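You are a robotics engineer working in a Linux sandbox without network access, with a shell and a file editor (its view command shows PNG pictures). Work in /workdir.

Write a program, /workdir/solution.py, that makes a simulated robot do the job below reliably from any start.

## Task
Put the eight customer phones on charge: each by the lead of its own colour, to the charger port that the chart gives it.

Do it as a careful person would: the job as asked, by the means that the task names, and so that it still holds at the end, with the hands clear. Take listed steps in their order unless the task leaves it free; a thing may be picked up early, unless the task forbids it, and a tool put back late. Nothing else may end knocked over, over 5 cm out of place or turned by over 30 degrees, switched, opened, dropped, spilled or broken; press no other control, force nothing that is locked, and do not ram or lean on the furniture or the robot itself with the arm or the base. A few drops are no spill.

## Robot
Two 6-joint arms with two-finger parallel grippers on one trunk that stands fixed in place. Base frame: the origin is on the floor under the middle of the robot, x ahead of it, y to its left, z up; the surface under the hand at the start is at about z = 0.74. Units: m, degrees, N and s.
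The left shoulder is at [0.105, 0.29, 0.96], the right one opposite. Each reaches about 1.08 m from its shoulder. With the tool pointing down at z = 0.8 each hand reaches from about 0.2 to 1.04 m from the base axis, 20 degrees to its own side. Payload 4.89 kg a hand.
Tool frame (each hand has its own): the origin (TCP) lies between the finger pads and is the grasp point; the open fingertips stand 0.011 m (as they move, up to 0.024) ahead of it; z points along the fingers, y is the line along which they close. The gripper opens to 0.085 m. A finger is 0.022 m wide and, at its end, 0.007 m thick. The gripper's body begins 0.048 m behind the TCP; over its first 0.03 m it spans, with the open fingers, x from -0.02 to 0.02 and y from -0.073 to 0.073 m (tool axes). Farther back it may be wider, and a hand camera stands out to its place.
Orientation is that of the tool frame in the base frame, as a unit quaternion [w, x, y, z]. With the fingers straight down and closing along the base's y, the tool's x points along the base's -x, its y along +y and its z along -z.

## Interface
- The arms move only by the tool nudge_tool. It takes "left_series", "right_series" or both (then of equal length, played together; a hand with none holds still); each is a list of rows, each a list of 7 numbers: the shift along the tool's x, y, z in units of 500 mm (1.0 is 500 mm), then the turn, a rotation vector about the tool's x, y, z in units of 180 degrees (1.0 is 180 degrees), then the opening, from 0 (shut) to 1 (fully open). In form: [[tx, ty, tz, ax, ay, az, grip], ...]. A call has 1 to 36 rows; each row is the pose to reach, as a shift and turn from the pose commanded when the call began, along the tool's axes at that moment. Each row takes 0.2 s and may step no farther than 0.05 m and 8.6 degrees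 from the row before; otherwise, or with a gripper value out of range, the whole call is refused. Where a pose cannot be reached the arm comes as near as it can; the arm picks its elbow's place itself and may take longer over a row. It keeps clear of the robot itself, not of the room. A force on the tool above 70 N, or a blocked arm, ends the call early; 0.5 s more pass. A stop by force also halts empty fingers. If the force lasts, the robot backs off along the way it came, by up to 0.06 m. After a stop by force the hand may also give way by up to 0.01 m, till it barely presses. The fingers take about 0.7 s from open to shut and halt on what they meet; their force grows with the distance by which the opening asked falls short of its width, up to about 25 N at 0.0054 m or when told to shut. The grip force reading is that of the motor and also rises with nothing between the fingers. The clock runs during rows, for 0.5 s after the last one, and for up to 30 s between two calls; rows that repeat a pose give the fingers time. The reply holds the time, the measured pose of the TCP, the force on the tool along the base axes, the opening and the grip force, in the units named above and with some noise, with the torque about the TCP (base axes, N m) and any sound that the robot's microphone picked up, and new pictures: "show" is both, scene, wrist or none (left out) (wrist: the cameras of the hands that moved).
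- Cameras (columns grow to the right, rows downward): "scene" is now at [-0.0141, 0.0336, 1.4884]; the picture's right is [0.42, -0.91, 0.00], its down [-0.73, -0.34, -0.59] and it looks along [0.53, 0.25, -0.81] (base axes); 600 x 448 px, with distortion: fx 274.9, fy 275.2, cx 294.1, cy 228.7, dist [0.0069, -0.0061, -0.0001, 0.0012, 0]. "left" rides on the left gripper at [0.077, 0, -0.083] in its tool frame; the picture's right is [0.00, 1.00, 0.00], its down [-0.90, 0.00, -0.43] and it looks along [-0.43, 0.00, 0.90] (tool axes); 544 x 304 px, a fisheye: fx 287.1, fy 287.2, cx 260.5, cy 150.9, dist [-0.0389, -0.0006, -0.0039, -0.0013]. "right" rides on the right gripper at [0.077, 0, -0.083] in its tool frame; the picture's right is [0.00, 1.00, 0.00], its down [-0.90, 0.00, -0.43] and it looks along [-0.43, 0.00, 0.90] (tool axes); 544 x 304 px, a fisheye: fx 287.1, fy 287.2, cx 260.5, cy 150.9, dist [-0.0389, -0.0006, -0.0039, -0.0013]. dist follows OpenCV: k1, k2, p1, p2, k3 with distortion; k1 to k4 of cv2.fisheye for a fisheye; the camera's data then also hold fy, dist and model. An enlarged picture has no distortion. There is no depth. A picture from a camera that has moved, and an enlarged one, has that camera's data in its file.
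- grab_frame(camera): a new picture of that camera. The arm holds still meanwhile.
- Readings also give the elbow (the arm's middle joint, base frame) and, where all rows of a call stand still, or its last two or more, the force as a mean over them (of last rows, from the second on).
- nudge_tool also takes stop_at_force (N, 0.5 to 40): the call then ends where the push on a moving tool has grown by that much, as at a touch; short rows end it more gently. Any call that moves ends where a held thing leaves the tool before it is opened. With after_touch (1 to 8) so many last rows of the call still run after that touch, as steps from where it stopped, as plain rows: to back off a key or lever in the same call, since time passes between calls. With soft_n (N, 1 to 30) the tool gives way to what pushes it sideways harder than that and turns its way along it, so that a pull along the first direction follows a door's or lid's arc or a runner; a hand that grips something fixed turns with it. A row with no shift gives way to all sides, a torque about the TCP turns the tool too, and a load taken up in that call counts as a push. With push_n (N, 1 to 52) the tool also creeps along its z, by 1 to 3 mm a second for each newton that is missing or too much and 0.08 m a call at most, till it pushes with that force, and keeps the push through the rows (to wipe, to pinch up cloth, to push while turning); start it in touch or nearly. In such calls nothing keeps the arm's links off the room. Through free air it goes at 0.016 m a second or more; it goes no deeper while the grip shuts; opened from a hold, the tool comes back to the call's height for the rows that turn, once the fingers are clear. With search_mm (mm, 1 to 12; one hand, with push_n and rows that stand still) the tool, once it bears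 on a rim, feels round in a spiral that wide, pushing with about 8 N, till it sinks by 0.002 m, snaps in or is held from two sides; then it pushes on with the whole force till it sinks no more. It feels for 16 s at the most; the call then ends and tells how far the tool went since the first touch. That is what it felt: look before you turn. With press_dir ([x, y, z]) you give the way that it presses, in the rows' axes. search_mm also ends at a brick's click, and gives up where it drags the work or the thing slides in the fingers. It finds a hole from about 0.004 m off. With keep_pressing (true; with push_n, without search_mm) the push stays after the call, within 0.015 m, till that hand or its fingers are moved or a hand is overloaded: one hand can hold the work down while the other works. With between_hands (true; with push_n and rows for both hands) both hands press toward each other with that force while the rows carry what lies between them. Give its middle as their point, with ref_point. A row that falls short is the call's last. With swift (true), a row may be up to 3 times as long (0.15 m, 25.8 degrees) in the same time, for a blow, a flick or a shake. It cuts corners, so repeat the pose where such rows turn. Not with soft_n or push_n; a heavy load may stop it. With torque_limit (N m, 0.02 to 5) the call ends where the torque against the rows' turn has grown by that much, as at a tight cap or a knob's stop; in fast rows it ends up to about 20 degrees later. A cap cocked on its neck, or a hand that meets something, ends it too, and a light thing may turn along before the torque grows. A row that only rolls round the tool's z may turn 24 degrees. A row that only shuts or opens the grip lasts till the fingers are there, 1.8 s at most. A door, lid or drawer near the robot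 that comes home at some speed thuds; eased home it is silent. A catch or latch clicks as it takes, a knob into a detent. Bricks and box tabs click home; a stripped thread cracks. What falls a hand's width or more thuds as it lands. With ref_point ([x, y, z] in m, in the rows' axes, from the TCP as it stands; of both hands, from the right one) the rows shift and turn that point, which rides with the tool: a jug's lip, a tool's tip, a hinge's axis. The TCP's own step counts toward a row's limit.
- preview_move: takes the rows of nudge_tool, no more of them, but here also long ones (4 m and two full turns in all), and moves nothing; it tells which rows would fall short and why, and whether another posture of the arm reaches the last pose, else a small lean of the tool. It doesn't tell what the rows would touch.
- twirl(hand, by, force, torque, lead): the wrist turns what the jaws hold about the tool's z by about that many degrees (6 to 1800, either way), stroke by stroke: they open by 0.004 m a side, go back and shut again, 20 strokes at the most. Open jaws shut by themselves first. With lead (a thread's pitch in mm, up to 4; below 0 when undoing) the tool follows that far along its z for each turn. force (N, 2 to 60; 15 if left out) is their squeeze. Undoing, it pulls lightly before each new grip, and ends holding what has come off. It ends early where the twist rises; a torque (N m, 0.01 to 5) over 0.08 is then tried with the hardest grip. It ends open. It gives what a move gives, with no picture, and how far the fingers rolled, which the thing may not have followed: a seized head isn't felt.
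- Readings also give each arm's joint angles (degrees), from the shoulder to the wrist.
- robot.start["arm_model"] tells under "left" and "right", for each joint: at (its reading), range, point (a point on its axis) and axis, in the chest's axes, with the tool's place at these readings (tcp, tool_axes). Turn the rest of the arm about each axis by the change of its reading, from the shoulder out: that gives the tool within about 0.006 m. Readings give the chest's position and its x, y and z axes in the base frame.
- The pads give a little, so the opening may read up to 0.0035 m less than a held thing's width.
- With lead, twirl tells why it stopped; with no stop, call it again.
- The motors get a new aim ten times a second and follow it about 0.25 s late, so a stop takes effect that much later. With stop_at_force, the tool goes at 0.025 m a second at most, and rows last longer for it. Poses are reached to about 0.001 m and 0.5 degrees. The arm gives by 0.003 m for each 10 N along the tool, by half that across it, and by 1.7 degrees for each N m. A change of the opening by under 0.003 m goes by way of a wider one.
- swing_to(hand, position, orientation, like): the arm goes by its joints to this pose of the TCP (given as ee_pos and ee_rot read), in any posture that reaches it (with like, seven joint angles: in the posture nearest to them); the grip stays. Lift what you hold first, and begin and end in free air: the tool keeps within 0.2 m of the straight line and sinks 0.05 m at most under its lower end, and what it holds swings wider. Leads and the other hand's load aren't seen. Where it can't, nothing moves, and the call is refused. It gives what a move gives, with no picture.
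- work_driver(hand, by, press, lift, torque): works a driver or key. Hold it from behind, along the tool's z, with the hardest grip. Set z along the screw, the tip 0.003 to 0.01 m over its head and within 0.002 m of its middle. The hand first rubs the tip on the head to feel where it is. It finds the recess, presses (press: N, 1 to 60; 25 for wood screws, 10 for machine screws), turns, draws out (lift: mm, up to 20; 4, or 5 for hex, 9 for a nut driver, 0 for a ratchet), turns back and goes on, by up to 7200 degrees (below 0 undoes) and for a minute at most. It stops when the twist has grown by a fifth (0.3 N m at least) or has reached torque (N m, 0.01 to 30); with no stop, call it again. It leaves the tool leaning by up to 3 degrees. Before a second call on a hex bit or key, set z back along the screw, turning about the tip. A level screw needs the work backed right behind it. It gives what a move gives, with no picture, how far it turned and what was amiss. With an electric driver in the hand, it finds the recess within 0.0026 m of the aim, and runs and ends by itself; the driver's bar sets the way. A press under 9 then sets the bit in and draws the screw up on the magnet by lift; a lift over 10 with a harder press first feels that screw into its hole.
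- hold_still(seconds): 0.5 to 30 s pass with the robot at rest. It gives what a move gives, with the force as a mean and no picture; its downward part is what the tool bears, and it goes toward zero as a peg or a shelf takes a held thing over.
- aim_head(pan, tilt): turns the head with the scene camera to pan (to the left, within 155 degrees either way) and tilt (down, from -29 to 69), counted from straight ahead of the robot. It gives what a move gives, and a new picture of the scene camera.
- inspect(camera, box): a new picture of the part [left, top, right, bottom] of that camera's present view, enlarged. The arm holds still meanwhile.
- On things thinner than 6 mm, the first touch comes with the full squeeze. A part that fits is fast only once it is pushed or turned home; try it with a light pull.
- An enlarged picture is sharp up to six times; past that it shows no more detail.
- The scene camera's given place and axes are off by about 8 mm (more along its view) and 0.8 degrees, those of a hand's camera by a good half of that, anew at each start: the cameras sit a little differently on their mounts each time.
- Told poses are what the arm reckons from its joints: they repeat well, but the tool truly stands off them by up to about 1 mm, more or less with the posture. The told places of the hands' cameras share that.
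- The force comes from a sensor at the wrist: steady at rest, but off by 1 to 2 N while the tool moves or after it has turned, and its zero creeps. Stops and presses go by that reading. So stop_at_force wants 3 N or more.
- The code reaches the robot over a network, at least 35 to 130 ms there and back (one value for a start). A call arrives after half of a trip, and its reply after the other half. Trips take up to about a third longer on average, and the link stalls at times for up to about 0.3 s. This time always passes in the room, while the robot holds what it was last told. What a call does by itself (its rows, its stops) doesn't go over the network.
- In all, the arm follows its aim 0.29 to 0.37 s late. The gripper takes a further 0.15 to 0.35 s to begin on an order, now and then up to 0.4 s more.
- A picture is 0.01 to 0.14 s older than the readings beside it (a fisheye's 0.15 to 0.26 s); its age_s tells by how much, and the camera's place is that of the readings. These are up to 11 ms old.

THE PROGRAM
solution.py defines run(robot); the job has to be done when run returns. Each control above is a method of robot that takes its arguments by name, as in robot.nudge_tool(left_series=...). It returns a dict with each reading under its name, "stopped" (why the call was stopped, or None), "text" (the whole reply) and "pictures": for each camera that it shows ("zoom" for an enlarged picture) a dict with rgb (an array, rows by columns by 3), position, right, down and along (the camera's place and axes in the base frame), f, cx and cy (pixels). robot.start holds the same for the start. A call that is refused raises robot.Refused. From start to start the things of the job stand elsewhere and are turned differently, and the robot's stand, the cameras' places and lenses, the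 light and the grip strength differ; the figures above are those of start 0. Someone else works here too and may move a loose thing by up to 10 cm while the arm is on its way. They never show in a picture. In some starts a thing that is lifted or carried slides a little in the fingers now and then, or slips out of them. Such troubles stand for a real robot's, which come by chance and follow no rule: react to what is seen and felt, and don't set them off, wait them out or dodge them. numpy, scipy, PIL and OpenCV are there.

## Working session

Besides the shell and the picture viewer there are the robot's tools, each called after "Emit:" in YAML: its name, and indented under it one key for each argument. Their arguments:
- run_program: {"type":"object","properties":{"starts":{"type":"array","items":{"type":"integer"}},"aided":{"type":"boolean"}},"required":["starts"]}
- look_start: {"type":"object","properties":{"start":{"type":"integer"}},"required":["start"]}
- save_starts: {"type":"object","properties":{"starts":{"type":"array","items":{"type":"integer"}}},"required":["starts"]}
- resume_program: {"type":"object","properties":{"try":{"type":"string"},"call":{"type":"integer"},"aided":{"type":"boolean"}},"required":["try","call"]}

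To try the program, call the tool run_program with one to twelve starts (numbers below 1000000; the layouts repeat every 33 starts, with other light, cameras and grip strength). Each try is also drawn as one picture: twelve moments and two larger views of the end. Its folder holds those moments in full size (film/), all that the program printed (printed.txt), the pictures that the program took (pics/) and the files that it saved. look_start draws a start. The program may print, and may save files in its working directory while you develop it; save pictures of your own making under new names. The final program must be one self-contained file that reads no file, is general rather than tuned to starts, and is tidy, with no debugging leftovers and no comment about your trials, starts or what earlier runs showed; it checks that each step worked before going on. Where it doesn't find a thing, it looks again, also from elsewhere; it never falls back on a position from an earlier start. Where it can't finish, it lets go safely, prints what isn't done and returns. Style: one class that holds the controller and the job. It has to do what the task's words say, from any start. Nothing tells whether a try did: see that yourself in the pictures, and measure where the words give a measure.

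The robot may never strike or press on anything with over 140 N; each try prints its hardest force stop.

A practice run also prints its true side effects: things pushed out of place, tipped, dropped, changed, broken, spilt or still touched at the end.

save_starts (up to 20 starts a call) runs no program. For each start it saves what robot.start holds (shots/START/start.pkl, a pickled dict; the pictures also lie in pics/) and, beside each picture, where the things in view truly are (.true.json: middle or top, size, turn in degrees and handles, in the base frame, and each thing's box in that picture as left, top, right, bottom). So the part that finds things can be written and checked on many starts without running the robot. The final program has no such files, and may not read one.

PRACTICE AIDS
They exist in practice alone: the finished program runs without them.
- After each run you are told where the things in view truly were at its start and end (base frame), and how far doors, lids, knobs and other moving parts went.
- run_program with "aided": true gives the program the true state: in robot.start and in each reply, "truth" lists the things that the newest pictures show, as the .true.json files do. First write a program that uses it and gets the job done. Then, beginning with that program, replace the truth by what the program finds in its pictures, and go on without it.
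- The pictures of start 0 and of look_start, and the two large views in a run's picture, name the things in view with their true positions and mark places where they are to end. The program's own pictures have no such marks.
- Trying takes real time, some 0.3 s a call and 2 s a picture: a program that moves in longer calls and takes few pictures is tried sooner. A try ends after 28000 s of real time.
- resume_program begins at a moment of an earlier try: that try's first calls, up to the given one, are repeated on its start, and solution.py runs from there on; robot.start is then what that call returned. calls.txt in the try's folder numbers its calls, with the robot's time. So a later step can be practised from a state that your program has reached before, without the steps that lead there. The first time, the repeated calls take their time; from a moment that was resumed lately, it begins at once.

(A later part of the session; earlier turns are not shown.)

```bash
cd /workdir && wc -l src/*.py && cat src/a_geom.py
```

```text
  250 src/a_geom.py
  160 src/b_vis.py
  284 src/c_plug.py
   94 src/d_grip.py
  858 src/e_main.py
   76 src/z_dev.py
 1722 total
"""Puts eight phones on charge, each by its own lead, to the port that the chart names."""
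import re
from contextlib import suppress
from itertools import product
from types import SimpleNamespace as Record

import cv2
import numpy as np
from scipy import ndimage
from scipy.optimize import least_squares, linear_sum_assignment
from scipy.spatial import cKDTree
from scipy.spatial.transform import Rotation

HANDS = ("left", "right")
UP = np.array([0.0, 0.0, 1.0])
MM = 0.001

# The charging station in its own frame: the origin is on the desk under the middle of the
# row of ports, x runs toward the rack, y to the left. Boxes are (x0, x1, y0, y1, z0, z1).
DESK_HEIGHT = 0.74
PORTS = np.array([[0.0, 0.105 - 0.030 * i, 0.062] for i in range(8)])
LAMPS = PORTS + [0.017, 0.0, -0.0004]
SLOTS = np.array([[0.110, 0.119 - 0.034 * i, 0.0] for i in range(8)])
CHARGER = (-0.026, 0.026, -0.128, 0.128, 0.0, 0.062)
RACK = (0.063, 0.157, -0.146, 0.146, 0.0, 0.050)
DESK = (-0.36, 0.47, -1.2, 0.388, -0.1, 0.0)
ICONS = np.array([[0.396 - 0.023 * i, y, 0.250 - 0.051 * i]
                  for y in (0.083, -0.119) for i in range(4)])
WALLS = [(-2.0, 2.0, 0.388, 2.0, -1.0, 2.0), (0.46, 2.0, -2.0, 2.0, -1.0, 2.0)]
CHART = [(0.284 + 0.45 * low, 0.47, -0.217, 0.217, low, high)
         for low, high in ((0.058, 0.09), (0.09, 0.13), (0.13, 0.2), (0.2, 0.4))]
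FURNITURE = [
    CHARGER, RACK, *CHART,
    (-0.012, 0.012, -0.144, 0.144, 0.0, 0.008),  # the charger's lugs
    (0.307, 0.47, 0.162, 0.178, 0.0, 0.06),      # the chart's feet
    (0.307, 0.47, -0.178, -0.162, 0.0, 0.06),
    (-0.08, 0.47, -0.56, -0.42, 0.0, 0.11),      # someone else's work
    (-0.08, 0.47, -1.2, -0.55, 0.0, 0.36)]
SEARCH_SPOTS = np.array([[x, y, 0.0] for x, y in (
    (0.19, 0.21), (-0.09, 0.21), (-0.19, 0.0), (-0.08, -0.24), (0.19, -0.23), (0.25, 0.0),
    (-0.26, 0.24), (-0.26, -0.27))])

# Plugs in their own frame: the origin is the middle of the body's front face, x runs toward
# the metal tip, y along the wide side. The tip's sections are (x, width, thickness, rounding);
# the fingers stay behind the front face by the setback.
PLUGS = {
    "usb": Record(
        length=24 * MM, width=17 * MM, thick=9 * MM, round=3 * MM, setback=3 * MM,
        tip=MM * np.array([(0, 12, 4.5, 0.1), (7, 12, 4.5, 0.1), (8.95, 10.7, 2.6, 0.1)])),
    "flat": Record(
        length=22 * MM, width=13 * MM, thick=7.8 * MM, round=2.55 * MM, setback=1.8 * MM,
        tip=MM * np.array([(0, 8.3, 2.6, 1), (6.35, 8.3, 2.6, 1), (6.65, 7.7, 2, 0.7)])),
    "barrel": Record(
        length=22 * MM, width=10 * MM, thick=10 * MM, round=3.6 * MM, setback=1.8 * MM,
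        tip=MM * np.array([(0, 5.5, 5.5, 2.75), (8.5, 5.5, 5.5, 2.75), (9, 4.5, 4.5, 2.25)])),
}
PROBES = 2.5 * MM * np.array([(0, 0, 0), (0, 1, 0), (0, -1, 0), (0.87, 0.5, 0), (-0.87, 0.5, 0),
                              (-0.87, -0.5, 0), (0.87, -0.5, 0)])
SLEEVE = Record(length=9 * MM, wide=3.43 * MM, narrow=2.42 * MM)
CABLE = Record(length=22 * MM, width=3.6 * MM, thick=3.6 * MM, round=1.8 * MM, setback=0.0)

# For each colour: its look beside WOOD, its phone's plug, height and half width.
WOOD = (160, 122, 86)
COLOURS = {
    "red": Record(rgb=(205, 58, 52), plug="flat", height=0.1405, half=0.036),
    "blue": Record(rgb=(58, 100, 195), plug="flat", height=0.1445, half=0.036),
    "yellow": Record(rgb=(215, 180, 48), plug="barrel", height=0.1225, half=0.026),
    "green": Record(rgb=(55, 145, 72), plug="flat", height=0.1405, half=0.036),
    "white": Record(rgb=(225, 222, 220), plug="flat", height=0.1445, half=0.036),
    "orange": Record(rgb=(222, 118, 52), plug="barrel", height=0.1225, half=0.026),
    "purple": Record(rgb=(125, 70, 172), plug="flat", height=0.1405, half=0.036),
    "pink": Record(rgb=(232, 145, 180), plug="flat", height=0.1445, half=0.036),
}
GLOSS_AND_SHADE = {"orange": ((212, 138, 91), (230, 156, 108), (185, 84, 18)),
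                   "yellow": ((222, 204, 112), (235, 222, 140), (130, 88, 10))}

# The right arm; the left one is its mirror image.
ARM_BASE = np.array([0.06, -0.42, 0.96])
UPPER_ARM, FOREARM, WRIST_SIDE, WRIST_AHEAD, TOOL_LENGTH = 0.425, 0.392, 0.134, 0.1, 0.2421
JOINT_LOW = np.radians([-165, -90, 9, -60, 18, -171])
JOINT_HIGH = np.radians([165, 108, 158, 268, 162, 171])
MIRROR = np.diag([1.0, -1.0, 1.0])
FINGERS_DOWN = np.diag([-1.0, 1.0, -1.0])
FULL_OPENING = 0.085
FINGER_TIP, FINGER_HALF, FINGER_THICK = 0.0232, 0.011, 0.0075
SLOPES = (30, 35, 42, 50, 58, 65, 72, 79, 85, 90, 96, 102, 108, 113, 118, 125, 135)
HAND_CAMERA = np.array([0.077, 0.0, -0.083])
HAND_CAMERA_AXES = np.array([[0.0, -0.903, -0.4297], [1.0, 0.0, 0.0], [0.0, -0.4297, 0.903]])
TRUNK = [(-0.3, 0.15, -0.5, 0.5, 0.0, 0.81), (-0.3, 0.09, -0.1, 0.1, 0.0, 1.6)]
PARKED = {"left": (0.38, 0.38, 1.38), "right": (0.42, -0.36, 1.2)}


# ---------------------------------------------------------------- geometry and kinematics

def unit(v):
    return v / np.linalg.norm(v, axis=-1, keepdims=True)


def spin(axis, angle):
    """Rotation matrices about a coordinate axis, by angles in radians."""
    angle = np.asarray(angle, float)
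    i, j = (axis + 1) % 3, (axis + 2) % 3
    rot = np.zeros(angle.shape + (3, 3))
    rot[..., axis, axis] = 1
    rot[..., i, i] = rot[..., j, j] = np.cos(angle)
    rot[..., j, i] = np.sin(angle)
    rot[..., i, j] = -np.sin(angle)
    return rot


def turned(yaw=0.0, pitch=0.0, roll=0.0):
    return spin(2, np.radians(yaw)) @ spin(1, np.radians(pitch)) @ spin(0, np.radians(roll))


def pose(place=(0, 0, 0), rot=np.eye(3)):
    place, rot = np.asarray(place, float), np.asarray(rot, float)
    frame = np.zeros(np.broadcast_shapes(place.shape[:-1], rot.shape[:-2]) + (4, 4))
    frame[..., :3, :3], frame[..., :3, 3], frame[..., 3, 3] = rot, place, 1
    return frame


def twist(six):
    """The pose given by a shift and a rotation vector."""
    six = np.asarray(six, float)
    return pose(six[..., :3], Rotation.from_rotvec(six[..., 3:]).as_matrix())


def shifted(frame, by):
    return pose(by) @ frame


def into(frame, points):
    """Outer points in the frame's own coordinates."""
    return (np.asarray(points) - frame[:3, 3]) @ frame[:3, :3]


def out_of(frame, points):
    return np.asarray(points) @ frame[:3, :3].T + frame[:3, 3]


def carried(frames, points):
    """The same points in each of many frames."""
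    return points @ np.swapaxes(frames[..., :3, :3], -1, -2) + frames[..., None, :3, 3]


def apart(a, b):
    """The distance and the angle (degrees) between two poses."""
    turn = Rotation.from_matrix(a[:3, :3].T @ b[:3, :3]).magnitude()
    return np.linalg.norm(a[:3, 3] - b[:3, 3]), np.degrees(turn)


def forward(hand, joints):
    q1, q2, q3, q4, q5, q6 = np.moveaxis(joints, -1, 0)
    nod = q2 + q3 - q4
    wrist = np.stack([
        UPPER_ARM * np.sin(q2) + FOREARM * np.sin(q2 + q3) + WRIST_AHEAD * np.cos(nod),
        np.full_like(q1, WRIST_SIDE),
        UPPER_ARM * np.cos(q2) + FOREARM * np.cos(q2 + q3) - WRIST_AHEAD * np.sin(nod)], -1)
    rot = spin(2, q1) @ spin(1, nod) @ spin(0, np.pi / 2 - q5) @ FINGERS_DOWN @ spin(2, q6)
    place = ARM_BASE + (spin(2, q1) @ wrist[..., None])[..., 0] + TOOL_LENGTH * rot[..., 2]
    return pose(place @ MIRROR, MIRROR @ rot @ MIRROR) if hand == "left" else pose(place, rot)


def inverse(hand, frames):
    """Joint angles for tool poses, elbow up and wrist unflipped; NaN where out of reach."""
    place, rot = frames[..., :3, 3], frames[..., :3, :3]
    if hand == "left":
        place, rot = place @ MIRROR, MIRROR @ rot @ MIRROR
    x, y, z = np.moveaxis(place - TOOL_LENGTH * rot[..., 2] - ARM_BASE, -1, 0)
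    with np.errstate(invalid="ignore"):
        q1 = np.arctan2(y, x) - np.arcsin(WRIST_SIDE / np.hypot(x, y))
        rot = spin(2, -q1) @ rot
        lean, nod = np.arcsin(rot[..., 1, 2]), np.arctan2(-rot[..., 0, 2], -rot[..., 2, 2])
        roll = FINGERS_DOWN @ spin(0, -lean) @ spin(1, -nod) @ rot
        out = np.sqrt(x * x + y * y - WRIST_SIDE ** 2) - WRIST_AHEAD * np.cos(nod)
        up = z + WRIST_AHEAD * np.sin(nod)
        q3 = np.arccos((out ** 2 + up ** 2 - UPPER_ARM ** 2 - FOREARM ** 2)
                       / (2 * UPPER_ARM * FOREARM))
        q2 = (np.arctan2(out, up)
              - np.arctan2(FOREARM * np.sin(q3), UPPER_ARM + FOREARM * np.cos(q3)))
    return np.stack([q1, q2, q3, q2 + q3 - nod, np.pi / 2 - lean,
                     np.arctan2(roll[..., 1, 0], roll[..., 0, 0])], -1)


def tool_balls(opening):
    """Balls (x, y, z, radius) that cover the gripper and its camera; 12 for the pads first."""
    half = opening / 2
    balls = [(x, side * (half + 0.0035), z, 0.0045)
             for x, side, z in product((-0.007, 0.007), (-1, 1), (0.0185, 0.004, -0.010))]
    for side in (-1, 1):
        balls += [(0, side * (half + 0.017), -0.026, 0.016),
                  (0, side * (0.040 + half / 3), -0.048, 0.019),
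                  (0, side * (0.045 + half / 4), -0.068, 0.020), (0, side * 0.020, -0.060, 0.021),
                  (0, side * 0.022, -0.088, 0.028)]
    balls += [(0, 0, z, 0.041) for z in (-0.108, -0.135, -0.165, -0.195, -0.225)]
    balls += [(0, 0, -0.255, 0.050), (0.083, 0, -0.094, 0.020), (0.055, 0, -0.108, 0.012),
              (-0.042, 0, -0.085, 0.021), (-0.042, 0, -0.100, 0.021)]
    return np.array(balls)


def arm_balls(hand, joints):
    """Balls that cover the arm's links: 8 for the wrist first. Gives centres and radii."""
    q1, q2, q3, q4 = np.moveaxis(joints[..., :4], -1, 0)
    base = spin(2, q1)
    side = base[..., 1]
    upper, fore, ahead = ((base @ spin(1, q))[..., 2]
                          for q in (q2, q2 + q3, q2 + q3 - q4 + np.pi / 2))
    elbow = UPPER_ARM * upper + 0.007 * side
    wrist = elbow + FOREARM * fore
    balls = [(wrist + s * side, 0.044) for s in (-0.018, 0.02, 0.055, 0.09)]
    balls += [(wrist + 0.127 * side + s * ahead, 0.044) for s in (-0.018, 0.02, 0.05, 0.08)]
    balls += [(elbow + s * fore, 0.044) for s in np.linspace(0.06, 0.35, 7)]
    balls += [(elbow + s * side, 0.062) for s in (0.015, 0.08, 0.145)]
    balls += [(0.138 * side + s * upper, 0.062) for s in np.linspace(0, 0.36, 6)]
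    balls += [(0.07 * side, 0.065)] + [(0 * side - s * UP, 0.075) for s in (0, 0.07, 0.14)]
    centres = np.stack([centre for centre, _ in balls], -2) + ARM_BASE
    return centres @ MIRROR if hand == "left" else centres, np.array([r for _, r in balls])


def box_distance(points, boxes):
    """The distance from each point to the nearest of the boxes, negative inside."""
    x, y, z = np.moveaxis(np.asarray(points, np.float32), -1, 0).copy()
    nearest = np.ones_like(x)
    for x0, x1, y0, y1, z0, z1 in np.asarray(boxes, np.float32):
        gaps = np.maximum(x0 - x, x - x1), np.maximum(y0 - y, y - y1), np.maximum(z0 - z, z - z1)
        outside = np.sqrt(sum(np.maximum(gap, 0) ** 2 for gap in gaps))
        nearest = np.minimum(nearest, outside + np.minimum(np.maximum.reduce(gaps), 0))
    return nearest


def ball_distance(centres, radii, others, other_radii):
    """The least gap between two sets of balls."""
    square = ((centres ** 2).sum(-1)[..., None] + (others ** 2).sum(-1)[..., None, :]
              - 2 * centres @ np.swapaxes(others, -1, -2))
    return (np.sqrt(abs(square)) - radii[:, None] - other_radii).min((-1, -2))


def box_at(point, half_x, half_y, below, above):
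    x, y, z = point
    return x - half_x, x + half_x, y - half_y, y + half_y, z - below, z + above


def box_corners(box):
    return np.array(list(product(box[0:2], box[2:4], box[4:6])))


def grid(*axes):
    return np.stack(np.meshgrid(*axes, indexing="ij"), -1).reshape(-1, len(axes))
```

```bash
cd /workdir && cat src/b_vis.py
```

```text
# ---------------------------------------------------------------- pictures

def project(view, points):
    local = into(view.frame, points)
    return view.centre + view.f * local[..., :2] / np.maximum(local[..., 2:], 0.005)


def on_level(view, pixels, height):
    """Where the rays through these pixels meet a level plane."""
    flat = (np.asarray(pixels, float) - view.centre) / view.f
    rays = np.concatenate([flat, np.ones_like(flat[..., :1])], -1) @ view.frame[:3, :3].T
    return view.frame[:3, 3] + rays * (height - view.frame[2, 3]) / np.minimum(rays[..., 2:], -0.01)


def pixels_per_mm(view, point):
    return view.f * MM / max(into(view.frame, point)[2], 0.03)


def sample(image, pixels, outside=0.0):
    """The image's values at pixel positions of any shape."""
    flat = np.asarray(pixels, np.float32).reshape(-1, 2)
    padded = np.resize(flat, (-(-len(flat) // 512), 512, 2))
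    values = cv2.remap(image, padded, None, cv2.INTER_LINEAR, borderValue=(outside,) * 4)
    return values.reshape(-1, *image.shape[2:])[:len(flat)].reshape(
        np.shape(pixels)[:-1] + image.shape[2:])


def in_picture(view, pixels, margin=2):
    size = np.array(view.rgb.shape[1::-1])
    return ((pixels > margin) & (pixels < size - 1 - margin)).all(-1)


def tint(rgb):
    """Logarithmic colour: red against green, blue against green, and brightness."""
    log = np.log(np.asarray(rgb, np.float32) + 8)
    return np.stack([log[..., 0] - log[..., 1], log[..., 2] - log[..., 1], log.mean(-1)], -1)


def find_station(view):
    """The station's rough pose: a grey box on bare wood with a row of gaudy phones behind."""
    colours = tint(cv2.GaussianBlur(view.rgb, (0, 0), 1.0))
    desk = project(view, grid(np.linspace(0.4, 0.6, 20), np.linspace(-0.3, 0.5, 40), [DESK_HEIGHT]))
    off = colours - np.median(sample(colours, desk[in_picture(view, desk)]), 0)
    unlike_wood = np.linalg.norm(off[..., :2], axis=-1)
    unlike_grey = np.linalg.norm(off[..., :2] + tint(WOOD)[:2], axis=-1)
    along = np.linspace(-0.12, 0.12, 25)
    features = (
        (np.clip(-off[..., 2] / 0.6, 0, 1), grid([-0.026], along, [0.008, 0.025, 0.055])),
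        (np.clip((unlike_wood - unlike_grey) / 0.2, 0, 1), grid([-0.015, 0.015], along, [0.062])),
        (np.clip(np.minimum(unlike_wood, unlike_grey) / 0.4, 0, 1),
         grid([0.078, 0.11], along, [0.12, 0.14])),
        (np.clip(1 - unlike_wood / 0.3, 0, 1), grid([-0.045, -0.06], along, [0.0])),
        (np.clip(1 - unlike_wood / 0.3, 0, 1), grid([-0.026], [-0.15, 0.145], [0.02, 0.04, 0.06])))
    places = grid(np.arange(0.35, 0.9, 0.005), np.arange(-0.2, 0.55, 0.005), [DESK_HEIGHT])
    best, found = 0.0, None
    for yaw in range(-12, 13, 3):
        score = sum(sample(image.astype(np.float32),
                           project(view, places[:, None] + points @ turned(yaw).T)).mean(1)
                    for image, points in features) / len(features)
        if score.max() > best:
            best, found = score.max(), pose(places[score.argmax()], turned(yaw))
    return found, best


def lens_pixel(lens, ray):
    """The pixel of a camera's plain picture that looks along a ray in the camera's axes."""
    side = np.hypot(*ray[:2]) + 1e-9
    radius = side / ray[2]
    if "fisheye" in lens.get("model", ""):
        angle = np.arctan2(side, ray[2])
        radius = angle * np.polyval([*lens["dist"][::-1], 1], angle ** 2)
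    return np.array([lens["cx"], lens["cy"]]) + lens["f"] * radius * ray[:2] / side


def view_of(picture):
    told = pose(picture["position"], np.array([picture[k] for k in ("right", "down", "along")]).T)
    return Record(rgb=np.asarray(picture["rgb"], np.float32), f=picture["f"], told=told, frame=told,
                  centre=np.array([picture["cx"], picture["cy"]]), pads=None)


def name_colours(view, points, slack):
    """Which of the eight colours is at each of eight points, and the worst mismatch."""
    wanted = tint([colour.rgb for colour in COLOURS.values()])
    tints = tint(cv2.GaussianBlur(view.rgb, (0, 0), 1.0))
    steps = np.linspace(-slack, slack, 21) / MM * pixels_per_mm(view, points.mean(0))
    answers = []
    for seen in sample(tints, project(view, points) + grid(steps, steps)[:, None]):
        unlike = np.linalg.norm(
            ((seen - seen.mean(0))[:, None] - (wanted - wanted.mean(0))) * [1, 1, 0.5], axis=-1)
        pairs = linear_sum_assignment(unlike ** 2)
        answers.append((unlike[pairs].max(), [list(COLOURS)[k] for k in pairs[1]]))
    return min(answers)[::-1]


def hidden_pixels(view, solids):
    """Where these solids, given by their corners, hide the desk, or where the desk has ended."""
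    hidden = np.zeros(view.rgb.shape[:2], np.uint8)
    for corners in solids:
        if into(view.frame, corners)[:, 2].max() > 0.02:
            cv2.fillConvexPoly(hidden, cv2.convexHull(project(view, corners).astype(np.int32)), 1)
    spots = on_level(view, np.dstack(np.indices(hidden.shape)[::-1]), 0.0)
    return (cv2.dilate(hidden, np.ones((5, 5))) > 0) | (box_distance(spots, [DESK]) > MM)


def find_lamps(view, height):
    """The pixels of all small bright green dots."""
    size = view.f * 0.0028 / np.linalg.norm(
        on_level(view, np.array(view.rgb.shape[1::-1]) / 2, height) - view.frame[:3, 3])
    reach = int(max(5, size * 1.2))
    smooth = cv2.GaussianBlur(view.rgb, (0, 0), reach / 5)
    green = smooth[..., 1] - (smooth[..., 0] + smooth[..., 2]) / 2
    kernel = np.ones((2 * reach + 1,) * 2, np.uint8)
    dots = cv2.morphologyEx(green, cv2.MORPH_TOPHAT, kernel)
    found = []
    for row, col in zip(*np.nonzero((dots == cv2.dilate(dots, kernel)) & (dots > 12) & (green > 8))):
        patch = dots[max(row - reach, 0):row + reach + 1, max(col - reach, 0):col + reach + 1]
        if patch.shape != kernel.shape:
            continue
        patch = np.clip(patch - 0.4 * dots[row, col], 0, None)
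        if not (patch[[0, -1]].any() or patch[:, [0, -1]].any()):
            found.append(np.array(ndimage.center_of_mass(patch))[::-1] + [col - reach, row - reach])
    return np.array(found).reshape(-1, 2)


def match_lamp_row(view, pixels, rough):
    """The station's pose from a picture that shows all eight lamps, or None."""
    points = on_level(view, pixels, rough[2, 3] + LAMPS[0, 2])
    for first, last in product(points, points):
        row = first - last
        if abs(np.linalg.norm(row) - 0.21) < 0.012 and unit(row) @ rough[:3, 1] > 0.9:
            if cKDTree(points).query(np.linspace(first, last, 8))[0].max() < 0.003:
                rot = spin(2, np.arctan2(-row[0], row[1]))
                return pose((first + last) / 2 - rot @ LAMPS.mean(0), rot)
    return None


def match_lamps(view, pixels, station):
    """The lamps that lie near the found dots, and these dots."""
    gap, nearest = cKDTree(LAMPS).query(
        into(station, on_level(view, pixels, station[2, 3] + LAMPS[0, 2])))
    return LAMPS[nearest[gap < 0.012]], pixels[gap < 0.012]


def adjust(sightings, station):
    """The station's pose and the camera's offset on its mount that best explain the lamps."""
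    def solution(x):
        return station @ pose(x[:3] * MM, turned(x[3])), twist(x[4:] * np.repeat([0.003, 0.005], 3))

    def misses(x):
        place, mount = solution(x)
        return np.concatenate([0.1 * x[4:]] + [
            (project(Record(f=view.f, centre=view.centre, frame=view.told @ mount),
                     out_of(place, lamps)) - pixels).ravel()
            / pixels_per_mm(view, out_of(station, lamps.mean(0)))
            for view, lamps, pixels in sightings])

    fit = least_squares(misses, np.zeros(10), loss="soft_l1", f_scale=0.3)
    return *solution(fit.x), np.median(abs(fit.fun[6:]))
```

```bash
cd /workdir && cat src/c_plug.py src/d_grip.py
```

```text
def colour_table():
    """Sample tints, taken against the wood, with their labels: 0 for the background."""
    def light(rgb):
        return (np.array(rgb, float) / 255) ** 2.2

    wood, rows = light(WOOD), []
    for shade in (0.08, 0.15, 0.3, 0.5, 0.7, 1.0, 1.4):
        grain = [(160, 112, 76), (138, 100, 76)] if shade <= 1 else []
        rows += [(0, shade * (light(rgb) + sheen)) for sheen in (0, 0.06)
                 for rgb in (WOOD, (160, 124, 78), *grain)]
    rows += [(0, light(np.array(cast) * grey)) for grey in (8, 20, 35, 55, 80, 105)
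             for cast in ((1, 1, 1), (0.92, 1, 1.15), (1.15, 1, 0.88))]
    for label, (name, colour) in enumerate(COLOURS.items(), 1):
        fringe, *shares = (0.08, 0.3, 0.6, 1) if name == "white" else (0.25, 0.7, 1)
        rows += [(0, shade * (fringe * light(colour.rgb) + (1 - fringe) * wood)) for shade in (0.6, 1)]
        rows += [(label, shade * (share * light(colour.rgb) + (1 - share) * wood + sheen))
                 for shade, share, sheen in product((0.35, 0.5, 0.7, 1, 1.4), shares, (0, 0.05))]
        rows += [(label, light(rgb)) for rgb in GLOSS_AND_SHADE.get(name, ())]
    tints = tint(255 * np.array([value for _, value in rows]) ** (1 / 2.2)) - tint(WOOD)
    cells = grid(*[np.arange(-TINT_CELLS, TINT_CELLS) + 0.5] * 3) * TINT_STEP
    nearest = cKDTree(tints * [1, 1, 0.5]).query(cells * [1, 1, 0.5])[1]
    return np.array([label for label, _ in rows], np.uint8)[nearest].reshape((2 * TINT_CELLS,) * 3)


TINT_CELLS, TINT_STEP = 40, np.array([0.04, 0.04, 0.06])


def label_colours(view, table):
    """For each pixel the number of its lead colour, from 1, or 0."""
    overexposed = np.float32(view.rgb > 250)
    tints = tint(cv2.GaussianBlur(view.rgb + 15 * overexposed, (0, 0), 0.8))
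    wood, desk = tint(WOOD), ~view.hidden | (view.hidden.mean() > 0.95)
    for reach in (0.3, 0.2, 0.15):
        like = desk & (np.linalg.norm(tints[..., :2] - wood[:2], axis=-1) < reach)
        like &= tints[..., 2] > np.percentile(tints[desk, 2], 75) - 0.7
        if like.mean() < 0.02:
            return np.zeros(like.shape, np.uint8)
        wood = np.median(tints[like], 0)
    small = cv2.resize(np.dstack([(tints - wood) * like[..., None], like]).astype(np.float32),
                       (32, 32), interpolation=cv2.INTER_AREA)
    small = cv2.GaussianBlur(small, (0, 0), 2.5)
    tints -= wood + cv2.resize(small[..., :3] / (small[..., 3:] + 0.01), like.shape[::-1])
    cells = np.clip(np.floor(tints / TINT_STEP) + TINT_CELLS, 0, 2 * TINT_CELLS - 1).astype(int)
    return cv2.medianBlur(table[cells[..., 0], cells[..., 1], cells[..., 2]], 3)


def colour_mask(view, label, point):
    """1 where the picture shows that colour, with soft edges at the scale of the point."""
    per_mm = pixels_per_mm(view, point)
    kernel = cv2.getStructuringElement(cv2.MORPH_ELLIPSE, (2 * round(1.2 * per_mm) + 1,) * 2)
    mask = cv2.morphologyEx((view.labels == label).astype(np.uint8), cv2.MORPH_CLOSE, kernel)
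    mask = np.where(view.hidden, 0.4, mask * (view.labels > 0))
    return cv2.GaussianBlur(mask.astype(np.float32), (0, 0), 0.6 * per_mm)


def ring(x, width, thick, corner):
    """Points round a rounded rectangle that stands across the plug at x."""
    angle = np.radians(np.arange(0, 360, 90)[:, None] + np.linspace(0.01, 89.99, 7)).ravel()
    cos, sin = np.cos(angle), np.sin(angle)
    return np.stack([np.full_like(cos, x), np.sign(cos) * (width / 2 - corner) + corner * cos,
                     np.sign(sin) * (thick / 2 - corner) + corner * sin], -1)


def plug_parts(shape):
    """The corner points of the body, the sleeve, the first bit of cable and the metal tip."""
    def rod(*stations):
        return np.vstack([ring(x, 2 * r, 2 * r, r) for x, r in stations])

    bevel, end = 0.5 * MM, -shape.length - SLEEVE.length
    body = np.vstack([ring(x, shape.width - 2 * cut, shape.thick - 2 * cut, shape.round - cut)
                      for x, cut in ((0, bevel), (-bevel, 0),
                                     (bevel - shape.length, 0), (-shape.length, bevel))])
    return (body, rod((-shape.length, SLEEVE.wide), (end, SLEEVE.narrow)),
            rod((end + MM, CABLE.width), (end - 8 * MM, CABLE.width)),
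            np.vstack([ring(*section) for section in shape.tip]))


def about_middle(frames, shape, six):
    """Plug poses shifted along their own axes and turned about the middle of the body."""
    return frames @ pose([-shape.length / 2, 0, 0]) @ twist(six) @ pose([shape.length / 2, 0, 0])


def plug_outline(view, shape, frame):
    """Points of the plug (own frame) on its outline, and outward normals in pixels.

    The shiny tip counts only where the view is of a held plug, whose flanks the pads hide.
    """
    parts = plug_parts(shape)
    pixels = [project(view, out_of(frame, part)).astype(np.float32) for part in parts]
    hulls = [cv2.convexHull(part, returnPoints=False)[:, 0] for part in pixels]
    eye = into(frame, view.frame[:3, 3])
    per_mm = pixels_per_mm(view, frame[:3, 3])
    hiding = [(0, (1, 2, 3) if eye[0] > 0 else (1, 2)), (1, (0, 2)), (3, (0,))]
    points, normals = [], []
    for own, others in hiding if view.pads else hiding[:2]:
        loop = np.append(hulls[own], hulls[own][0])
        sides = np.diff(pixels[own][loop], axis=0)
        run = np.append(0, np.cumsum(np.linalg.norm(sides, axis=1)))
        marks = np.arange(0.01, run[-1], 0.7 * per_mm)
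        spots = np.stack([np.interp(marks, run, c) for c in parts[own][loop].T], -1)
        free = np.array([all(cv2.pointPolygonTest(pixels[k][hulls[k]], tuple(p), True) < -0.4 * per_mm
                             for k in others) for p in project(view, out_of(frame, spots))])
        if view.pads and own == 0:
            free &= abs(into(view.pads.tool, out_of(frame, spots))[:, 1]) < view.pads.gap / 2 - 1.2 * MM
        points.append(spots[free])
        normals.append(unit(sides[np.searchsorted(run, marks[free]) - 1][:, ::-1] * [1, -1]))
    return np.vstack(points), np.vstack(normals)


def plug_likeness(views, masks, shape, frames):
    """How well plug poses match the masks of its colour: 1 at best."""
    score, place, axis = 0.0, frames[:, :3, 3], frames[:, :3, 0]
    for view, mask in zip(views, masks):
        rim = max(1.1, 2.2 / pixels_per_mm(view, place[0])) * MM
        sight = unit(place - view.frame[:3, 3])
        across = unit(np.cross(axis, sight))

        def reach(way):
            return (abs((way * frames[:, :3, 1]).sum(1)) * (shape.width / 2 - shape.round)
                    + abs((way * frames[:, :3, 2]).sum(1)) * (shape.thick / 2 - shape.round)
                    + shape.round)

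        half, slant = reach(across), np.minimum(abs((axis * sight).sum(1)), 0.9)
        end = (reach(np.cross(axis, across)) * slant + rim) / np.sqrt(1 - slant ** 2)
        rear, zero = -shape.length, 0 * half
        stations = np.linspace(-MM, rear + MM, 5)
        inner = [(x + zero, s * (half - MM)) for x in stations for s in (-1, -0.5, 0.5, 1)]
        inner += [(rear - x * MM + zero, zero) for x in (3, 5, 7, 9, 11)]
        outer = [(x + zero, s * (half + rim)) for x in stations for s in (-1, 1)]
        outer += [(end + shape.pale * shape.tip[-1, 0], s * half) for s in (-0.6, -0.2, 0.2, 0.6)]
        outer += [(end + MM, s * (half - 0.5 * MM)) for s in (-1, 1)]
        outer += [(rear - end - x * MM, s * (SLEEVE.wide + rim) + zero)
                  for x in (0, 1.5, 4) for s in (-1, 1)]
        for sign, spots in ((1, inner), (-1, outer)):
            points = np.array([place + x[:, None] * axis + y[:, None] * across for x, y in spots])
            score = score + sign * sample(mask, project(view, points)).mean(0)
    return score / len(views)


def search_plug(views, masks, shape, guess, spread, random):
    """The best matching pose near a guess; spread is along and about the plug's own axes."""
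    best, body = guess[None], plug_parts(shape)[0][::3]
    for scale in (1.0, 0.7, 0.5, 0.35, 0.25, 0.17, 0.1, 0.05):
        tries = np.vstack([best, about_middle(best[random.integers(len(best), size=1200)], shape,
                                              random.normal(size=(1200, 6)) * spread * scale)])
        lowest = carried(tries, body)[..., 2].min(1)
        score = (plug_likeness(views, masks, shape, tries) - 0.25 * tries[:, 2, 0] ** 2
                 - np.maximum(-30 * (lowest + MM), np.minimum(4 * abs(lowest), 0.06)))
        best = tries[np.argsort(-score)[:25]]
    return best[0], score.max()


def spot_plugs(view, label, shape, random):
    """The likeliest poses of such a plug on the desk, each with its likeness."""
    middle = on_level(view, np.array(view.labels.shape[::-1]) / 2, 0.0)
    mask, per_mm = colour_mask(view, label, middle), pixels_per_mm(view, middle)
    depth = cv2.distanceTransform((mask > 0.5).astype(np.uint8), cv2.DIST_L2, 5) / per_mm
    pixels = np.argwhere((depth > 3) & (depth > cv2.dilate(depth, np.ones((5, 5))) - 0.7))[:, ::-1]
    if not len(pixels):
        return []
    places = on_level(view, random.permutation(pixels)[:300], 5 * MM)
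    rots = turned(np.arange(0, 360, 15)[:, None], 0, np.array([0, 90])).reshape(-1, 3, 3)
    frames = (pose(places[:, None], rots) @ pose([shape.length / 2, 0, 0])).reshape(-1, 4, 4)
    score, found = plug_likeness([view], [mask], shape, frames), []
    while len(found) < 3 and score.max() > 0.4:
        plug, likeness = search_plug([view], [mask], shape, frames[score.argmax()],
                                     np.array([2 * MM, MM, MM, 0.1, 0.07, 0.07]), random)
        yaw, _, roll = Rotation.from_matrix(plug[:3, :3]).as_euler("ZYX", degrees=True)
        middle = on_level(view, project(view, out_of(plug, [-shape.length / 2, 0, 0])), 5 * MM)
        found.append((likeness, pose(middle, turned(yaw, 0, 90 * round(roll / 90)))
                      @ pose([shape.length / 2, 0, 0])))
        for spot in (places[score.argmax() // len(rots)], middle):
            score[np.repeat(np.linalg.norm(places - spot, axis=1), len(rots)) < 0.016] = 0
    return found


def trace_lead(view, label):
    """The places on the desk that the largest patch of this colour covers; none if it is small."""
    mask = cv2.morphologyEx((view.labels == label).astype(np.uint8), cv2.MORPH_OPEN, np.ones((2, 2)))
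    patches = cv2.connectedComponents(cv2.dilate(mask, np.ones((15, 15))))[1] * mask
    largest = 1 + np.bincount(patches.ravel(), minlength=2)[1:].argmax()
    places = on_level(view, np.argwhere(patches == largest)[:, ::-1], CABLE.round)
    if len(places) and len(places) > 200 * pixels_per_mm(view, places[0]) ** 2:
        return places
    return places[:0]


def straight_stretches(places, random):
    """Poses, as of plugs, of straight bits of bare cable among the places that a lead covers."""
    tree, found = cKDTree(places), []
    for place in random.permutation(places)[:40]:
        near = places[tree.query_ball_point(place, 0.014)]
        _, spread, axes = np.linalg.svd((near - near.mean(0)) / np.sqrt(len(near)), False)
        if spread[0] > 7 * MM and spread[1] < 1.6 * MM:
            yaw = np.degrees(np.arctan2(axes[0, 1], axes[0, 0]))
            found.append(pose(near.mean(0), turned(yaw)) @ pose([CABLE.length / 2, 0, 0]))
    return found


def edge_offsets(view, pixels, normals, reach):
    """For each outline point, how far out the nearest strong edge lies and how strong it is."""
    steps = np.arange(-reach - 2, reach + 2.1, 0.5)
    along = normals[:, ::-1] * [1, -1]
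    lines = pixels[:, None] + steps[:, None] * normals[:, None]
    profile = sum(sample(view.rgb, lines + s * along[:, None]) for s in (-1.5, 0, 1.5)) / 3
    slope = ndimage.gaussian_filter1d(profile, 1.8, axis=1, order=1)
    grey = slope.mean(-1, keepdims=True)
    strength = np.linalg.norm(grey + 2 * (slope - grey), axis=-1)
    peaks = (strength[:, 1:-1] >= strength[:, :-2]) & (strength[:, 1:-1] > strength[:, 2:])
    pick = 1 + (peaks * np.sqrt(strength[:, 1:-1]) * np.exp(-(steps[1:-1] / reach) ** 2)).argmax(1)
    before, at, after = (strength[np.arange(len(pick)), pick + k] for k in (-1, 0, 1))
    fine = np.clip((after - before) / np.maximum(2 * at - before - after, 1e-6) / 2, -1, 1)
    return steps[pick] + 0.5 * fine, at * peaks.any(1)


def fit_plug(views, shape, guess, spread, reaches=(1.5, 0.9, 0.5, 0.35)):
    """Draws the plug's outline onto the edges. Gives the pose and the share that lies on one."""
    def placed(six):
        return about_middle(guess, shape, six[:6] * spread)

    def misses(unknowns):
        frame, slack = placed(unknowns), 0.12 * unknowns[6:].reshape(-1, 2)
        return np.concatenate([
            (((project(view, out_of(frame, points)) - edge) / per_mm + shift) * normals).sum(1)
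            for view, shift, (points, edge, normals, per_mm) in zip(views, slack, seen)])

    eye = np.eye(6 + 2 * len(views))
    unknowns = 0 * eye[0]
    for reach in reaches:
        seen, weights, frame = [], [], placed(unknowns)
        for view in views:
            points, normals = plug_outline(view, shape, frame)
            pixels = project(view, out_of(frame, points))
            per_mm = pixels_per_mm(view, frame[:3, 3])
            offset, strength = edge_offsets(view, pixels, normals, max(reach * per_mm, 2.0))
            seen.append((points, pixels + offset[:, None] * normals, normals, per_mm))
            weights.append(np.minimum(strength / 4, 1) * in_picture(view, pixels, reach * per_mm + 3))
        weights = np.concatenate(weights)
        for _ in range(4):
            miss = misses(unknowns)
            slopes = np.stack([misses(unknowns + 0.01 * e) - miss for e in eye], 1) / 0.01
            trust = slopes.T * weights / (1 + (miss / (0.2 * reach)) ** 2) / 0.15 ** 2
            unknowns = unknowns - np.linalg.solve(trust @ slopes + eye, trust @ miss + unknowns)
    return placed(unknowns), np.mean(np.exp(-(misses(unknowns) / 0.2) ** 2) * (weights > 0.3))


def measure_plug(views, label, shape, guess, random):
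    """The pose of a plug that lies near the guess, and the share of its outline that is seen."""
    masks = [colour_mask(view, label, guess[:3, 3]) for view in views]
    spread = np.array([5 * MM, 5 * MM, 5 * MM, 0.5, 0.2, 0.25])
    rough, likeness = max(
        (search_plug(views, masks, shape, about_middle(guess, shape, [0, 0, 0, 0, 0, turn]),
                     spread * wider, random) for turn, wider in ((0, 1), (0, 2.5), (np.pi, 1.5))),
        key=lambda found: found[1])
    if likeness < 0.5:
        return rough, 0.0
    return max((fit_plug(views, shape, rough @ pose(rot=turned(roll=roll)), spread)
                for roll in (0, -25, 25, -50, 50, 90)), key=lambda found: found[1])



def spot_socket(view, place, shape):
    """A phone's socket near this place: an even patch in an even case. None if it is hidden."""
    _, length, width, corner = shape.tip[0]
    hole, case = (np.vstack([ring(0, length + more, width + more, max(corner + more / 2, 0))
                             for more in sizes])[:, [1, 2, 0]]
                  for sizes in ((-2 * MM, -0.5 * MM), (3.2 * MM, 4 * MM)))
    places = place + grid(np.arange(-10, 10.1, 0.25), np.arange(-5, 5.1, 0.25), [0]) * MM
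    tints = tint(cv2.GaussianBlur(view.rgb, (0, 0), 0.25 * pixels_per_mm(view, place)))
    inner, outer = (sample(tints, project(view, places[:, None] + part)) for part in (hole, case))
    uneven = sum(np.linalg.norm(part - part.mean(1, keepdims=True), axis=-1).mean(1)
                 for part in (inner, outer))
    score = np.linalg.norm(inner.mean(1) - outer.mean(1), axis=-1) - 2 * uneven
    return places[score > 0.93 * score.max()].mean(0) if score.max() > 0.15 else None


def standing_share(view, end):
    """How much of the place of a seated plug shows the lead's colour; phones may lean a little."""
    heights = (3, 12) if end.name == "charger" else (11, 21)
    across = unit(np.cross(end.socket - view.frame[:3, 3], UP))
    points = end.socket + MM * grid(np.linspace(-3, 3, 5), np.linspace(*heights, 6)) @ [across, UP]
    shifts = np.arange(-4, 5)[:, None, None] * MM * across
    return sample(np.float32(view.colours == end.label), project(view, points + shifts)).mean(1).max()

# ---------------------------------------------------------------- grips

def finger_reach(opening):
    """How far the fingertips stand ahead of the TCP; they swing on links."""
    return FINGER_TIP - 0.057 + np.sqrt(0.057 ** 2 - (opening / 2 - 0.007) ** 2)


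def finger_corners(opening):
    reach = opening / 2 + FINGER_THICK
    return grid([-FINGER_HALF, FINGER_HALF], [-reach, reach], [FINGER_TIP])


def breadth(shape, roll):
    """How broad a plug's body is when rolled by so many degrees."""
    sin, cos = abs(np.sin(np.radians(roll))), abs(np.cos(np.radians(roll)))
    return shape.width * cos + shape.thick * sin - 2 * shape.round * np.minimum(sin, cos)


def skew_of(held):
    """The plug's roll between the pads: 0 where they pinch its narrow sides."""
    return np.degrees(np.arctan2(-held[1, 2], held[1, 1]))


def steady_skew(shape, skew):
    """The nearest roll at which the pads lie on two flats of the body rather than on corners."""
    if shape.width == shape.thick:
        return skew
    off = (skew - np.array([0, 43, -43, 90]) + 90) % 180 - 90
    return skew - min(off - np.clip(off, [-11, -7, -7, -11], [11, 7, 7, 11]), key=abs)


def squeezed(shape, held, width):
    """The hold, with the plug rolled as little as it takes to fit pads this far apart."""
    rolls = np.arange(-40, 41)
    misfit = abs(breadth(shape, skew_of(held) + rolls) + 0.15 * MM - width) / (0.3 * MM)
    roll = rolls[(misfit ** 2 + abs(rolls) / 8).argmin()] * (shape.width > shape.thick)
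    return held @ pose(rot=turned(roll=roll))


def grips_of(shape, plug, swivel):
    """Ways to pinch a lying plug's body from its sides, as deeply as the desk allows.

    The slope is the tool's angle to the plug. A swivelled tool stands askew over the plug,
    which the closing fingers then turn.
    """
    roll = np.degrees(np.arctan2(plug[2, 1], plug[2, 2]))
    steady, grips = steady_skew(shape, roll), []
    for skew, slope, side in product({roll} if swivel else {roll, steady}, SLOPES, (1, -1)):
        level = plug @ pose(rot=turned(roll=-skew))
        width, depth = breadth(shape, skew), breadth(shape, skew + 90)
        rot = turned(pitch=90 + slope) @ turned(180 if side > 0 else 0)
        sin, cos = np.sin(np.radians(slope)), abs(np.cos(np.radians(slope)))
        setback = shape.setback + np.clip(slope - 90, 0, 25) / 5 * MM
        end = [-setback - FINGER_HALF * sin, 0, FINGER_HALF * cos - depth / 2 - 2 * MM]
        own = pose(end - FINGER_TIP * rot[:, 2], rot)
        lift = max(0.6 * MM - out_of(level @ own, finger_corners(width + 0.008))[:, 2].min(), 0)
        tool, middle = level @ shifted(own, lift * UP), out_of(plug, [-shape.length / 2, 0, 0])
        grips.append(Record(
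            tool=pose(middle, turned(swivel)) @ shifted(tool, -middle),
            held=np.linalg.inv(tool) @ plug, slope=slope, side=side, skew=skew, swivel=swivel,
            width=width + 0.026 * abs(np.sin(np.radians(swivel))),
            flaw=max(lift / MM - 2.6, 0) + abs(skew - steady) / 4 + abs(swivel) / 10))
    return grips


def hovering(tool):
    """The pose from which a grip is looked over and approached."""
    return shifted(tool, 0.018 * UP) @ pose([0, 0, -0.032])


def backed_off(tool):
    """The pose in which the open fingers are clear of a seated plug."""
    return tool @ pose([0, 0, -0.04])


def tightness(room):
    """The cost of a pose that eats into the safety margin."""
    return np.where(room < -2 * MM, np.inf, np.maximum(1 - room / MM, 0))


def finger_gap(views, grip):
    """The share of the fingers' way that other things cover, and the gap a side that is best."""
    bare = [((view.labels == 0) & ~view.hidden).astype(np.float32) for view in views]
    options = []
    for gap in (7 * MM, 4 * MM, 2.2 * MM):
        across = grip.width / 2 + np.arange(1.6 * MM, gap + FINGER_THICK + MM, MM)
        spots = out_of(grip.tool, grid(np.linspace(-FINGER_HALF, FINGER_HALF, 12),
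                                       [*across, *-across], FINGER_TIP - np.arange(4) * 2 * MM))
        spots = spots[spots[:, 2] < spots[:, 2].min() + 4 * MM] * [1, 1, 0] + 2 * MM * UP
        free = [sample(image, project(view, spots)) for view, image in zip(views, bare)]
        options.append((np.mean(np.max(free or [1], 0) < 0.5), gap))
    return min(options, key=lambda option: option[0] - option[1])
```

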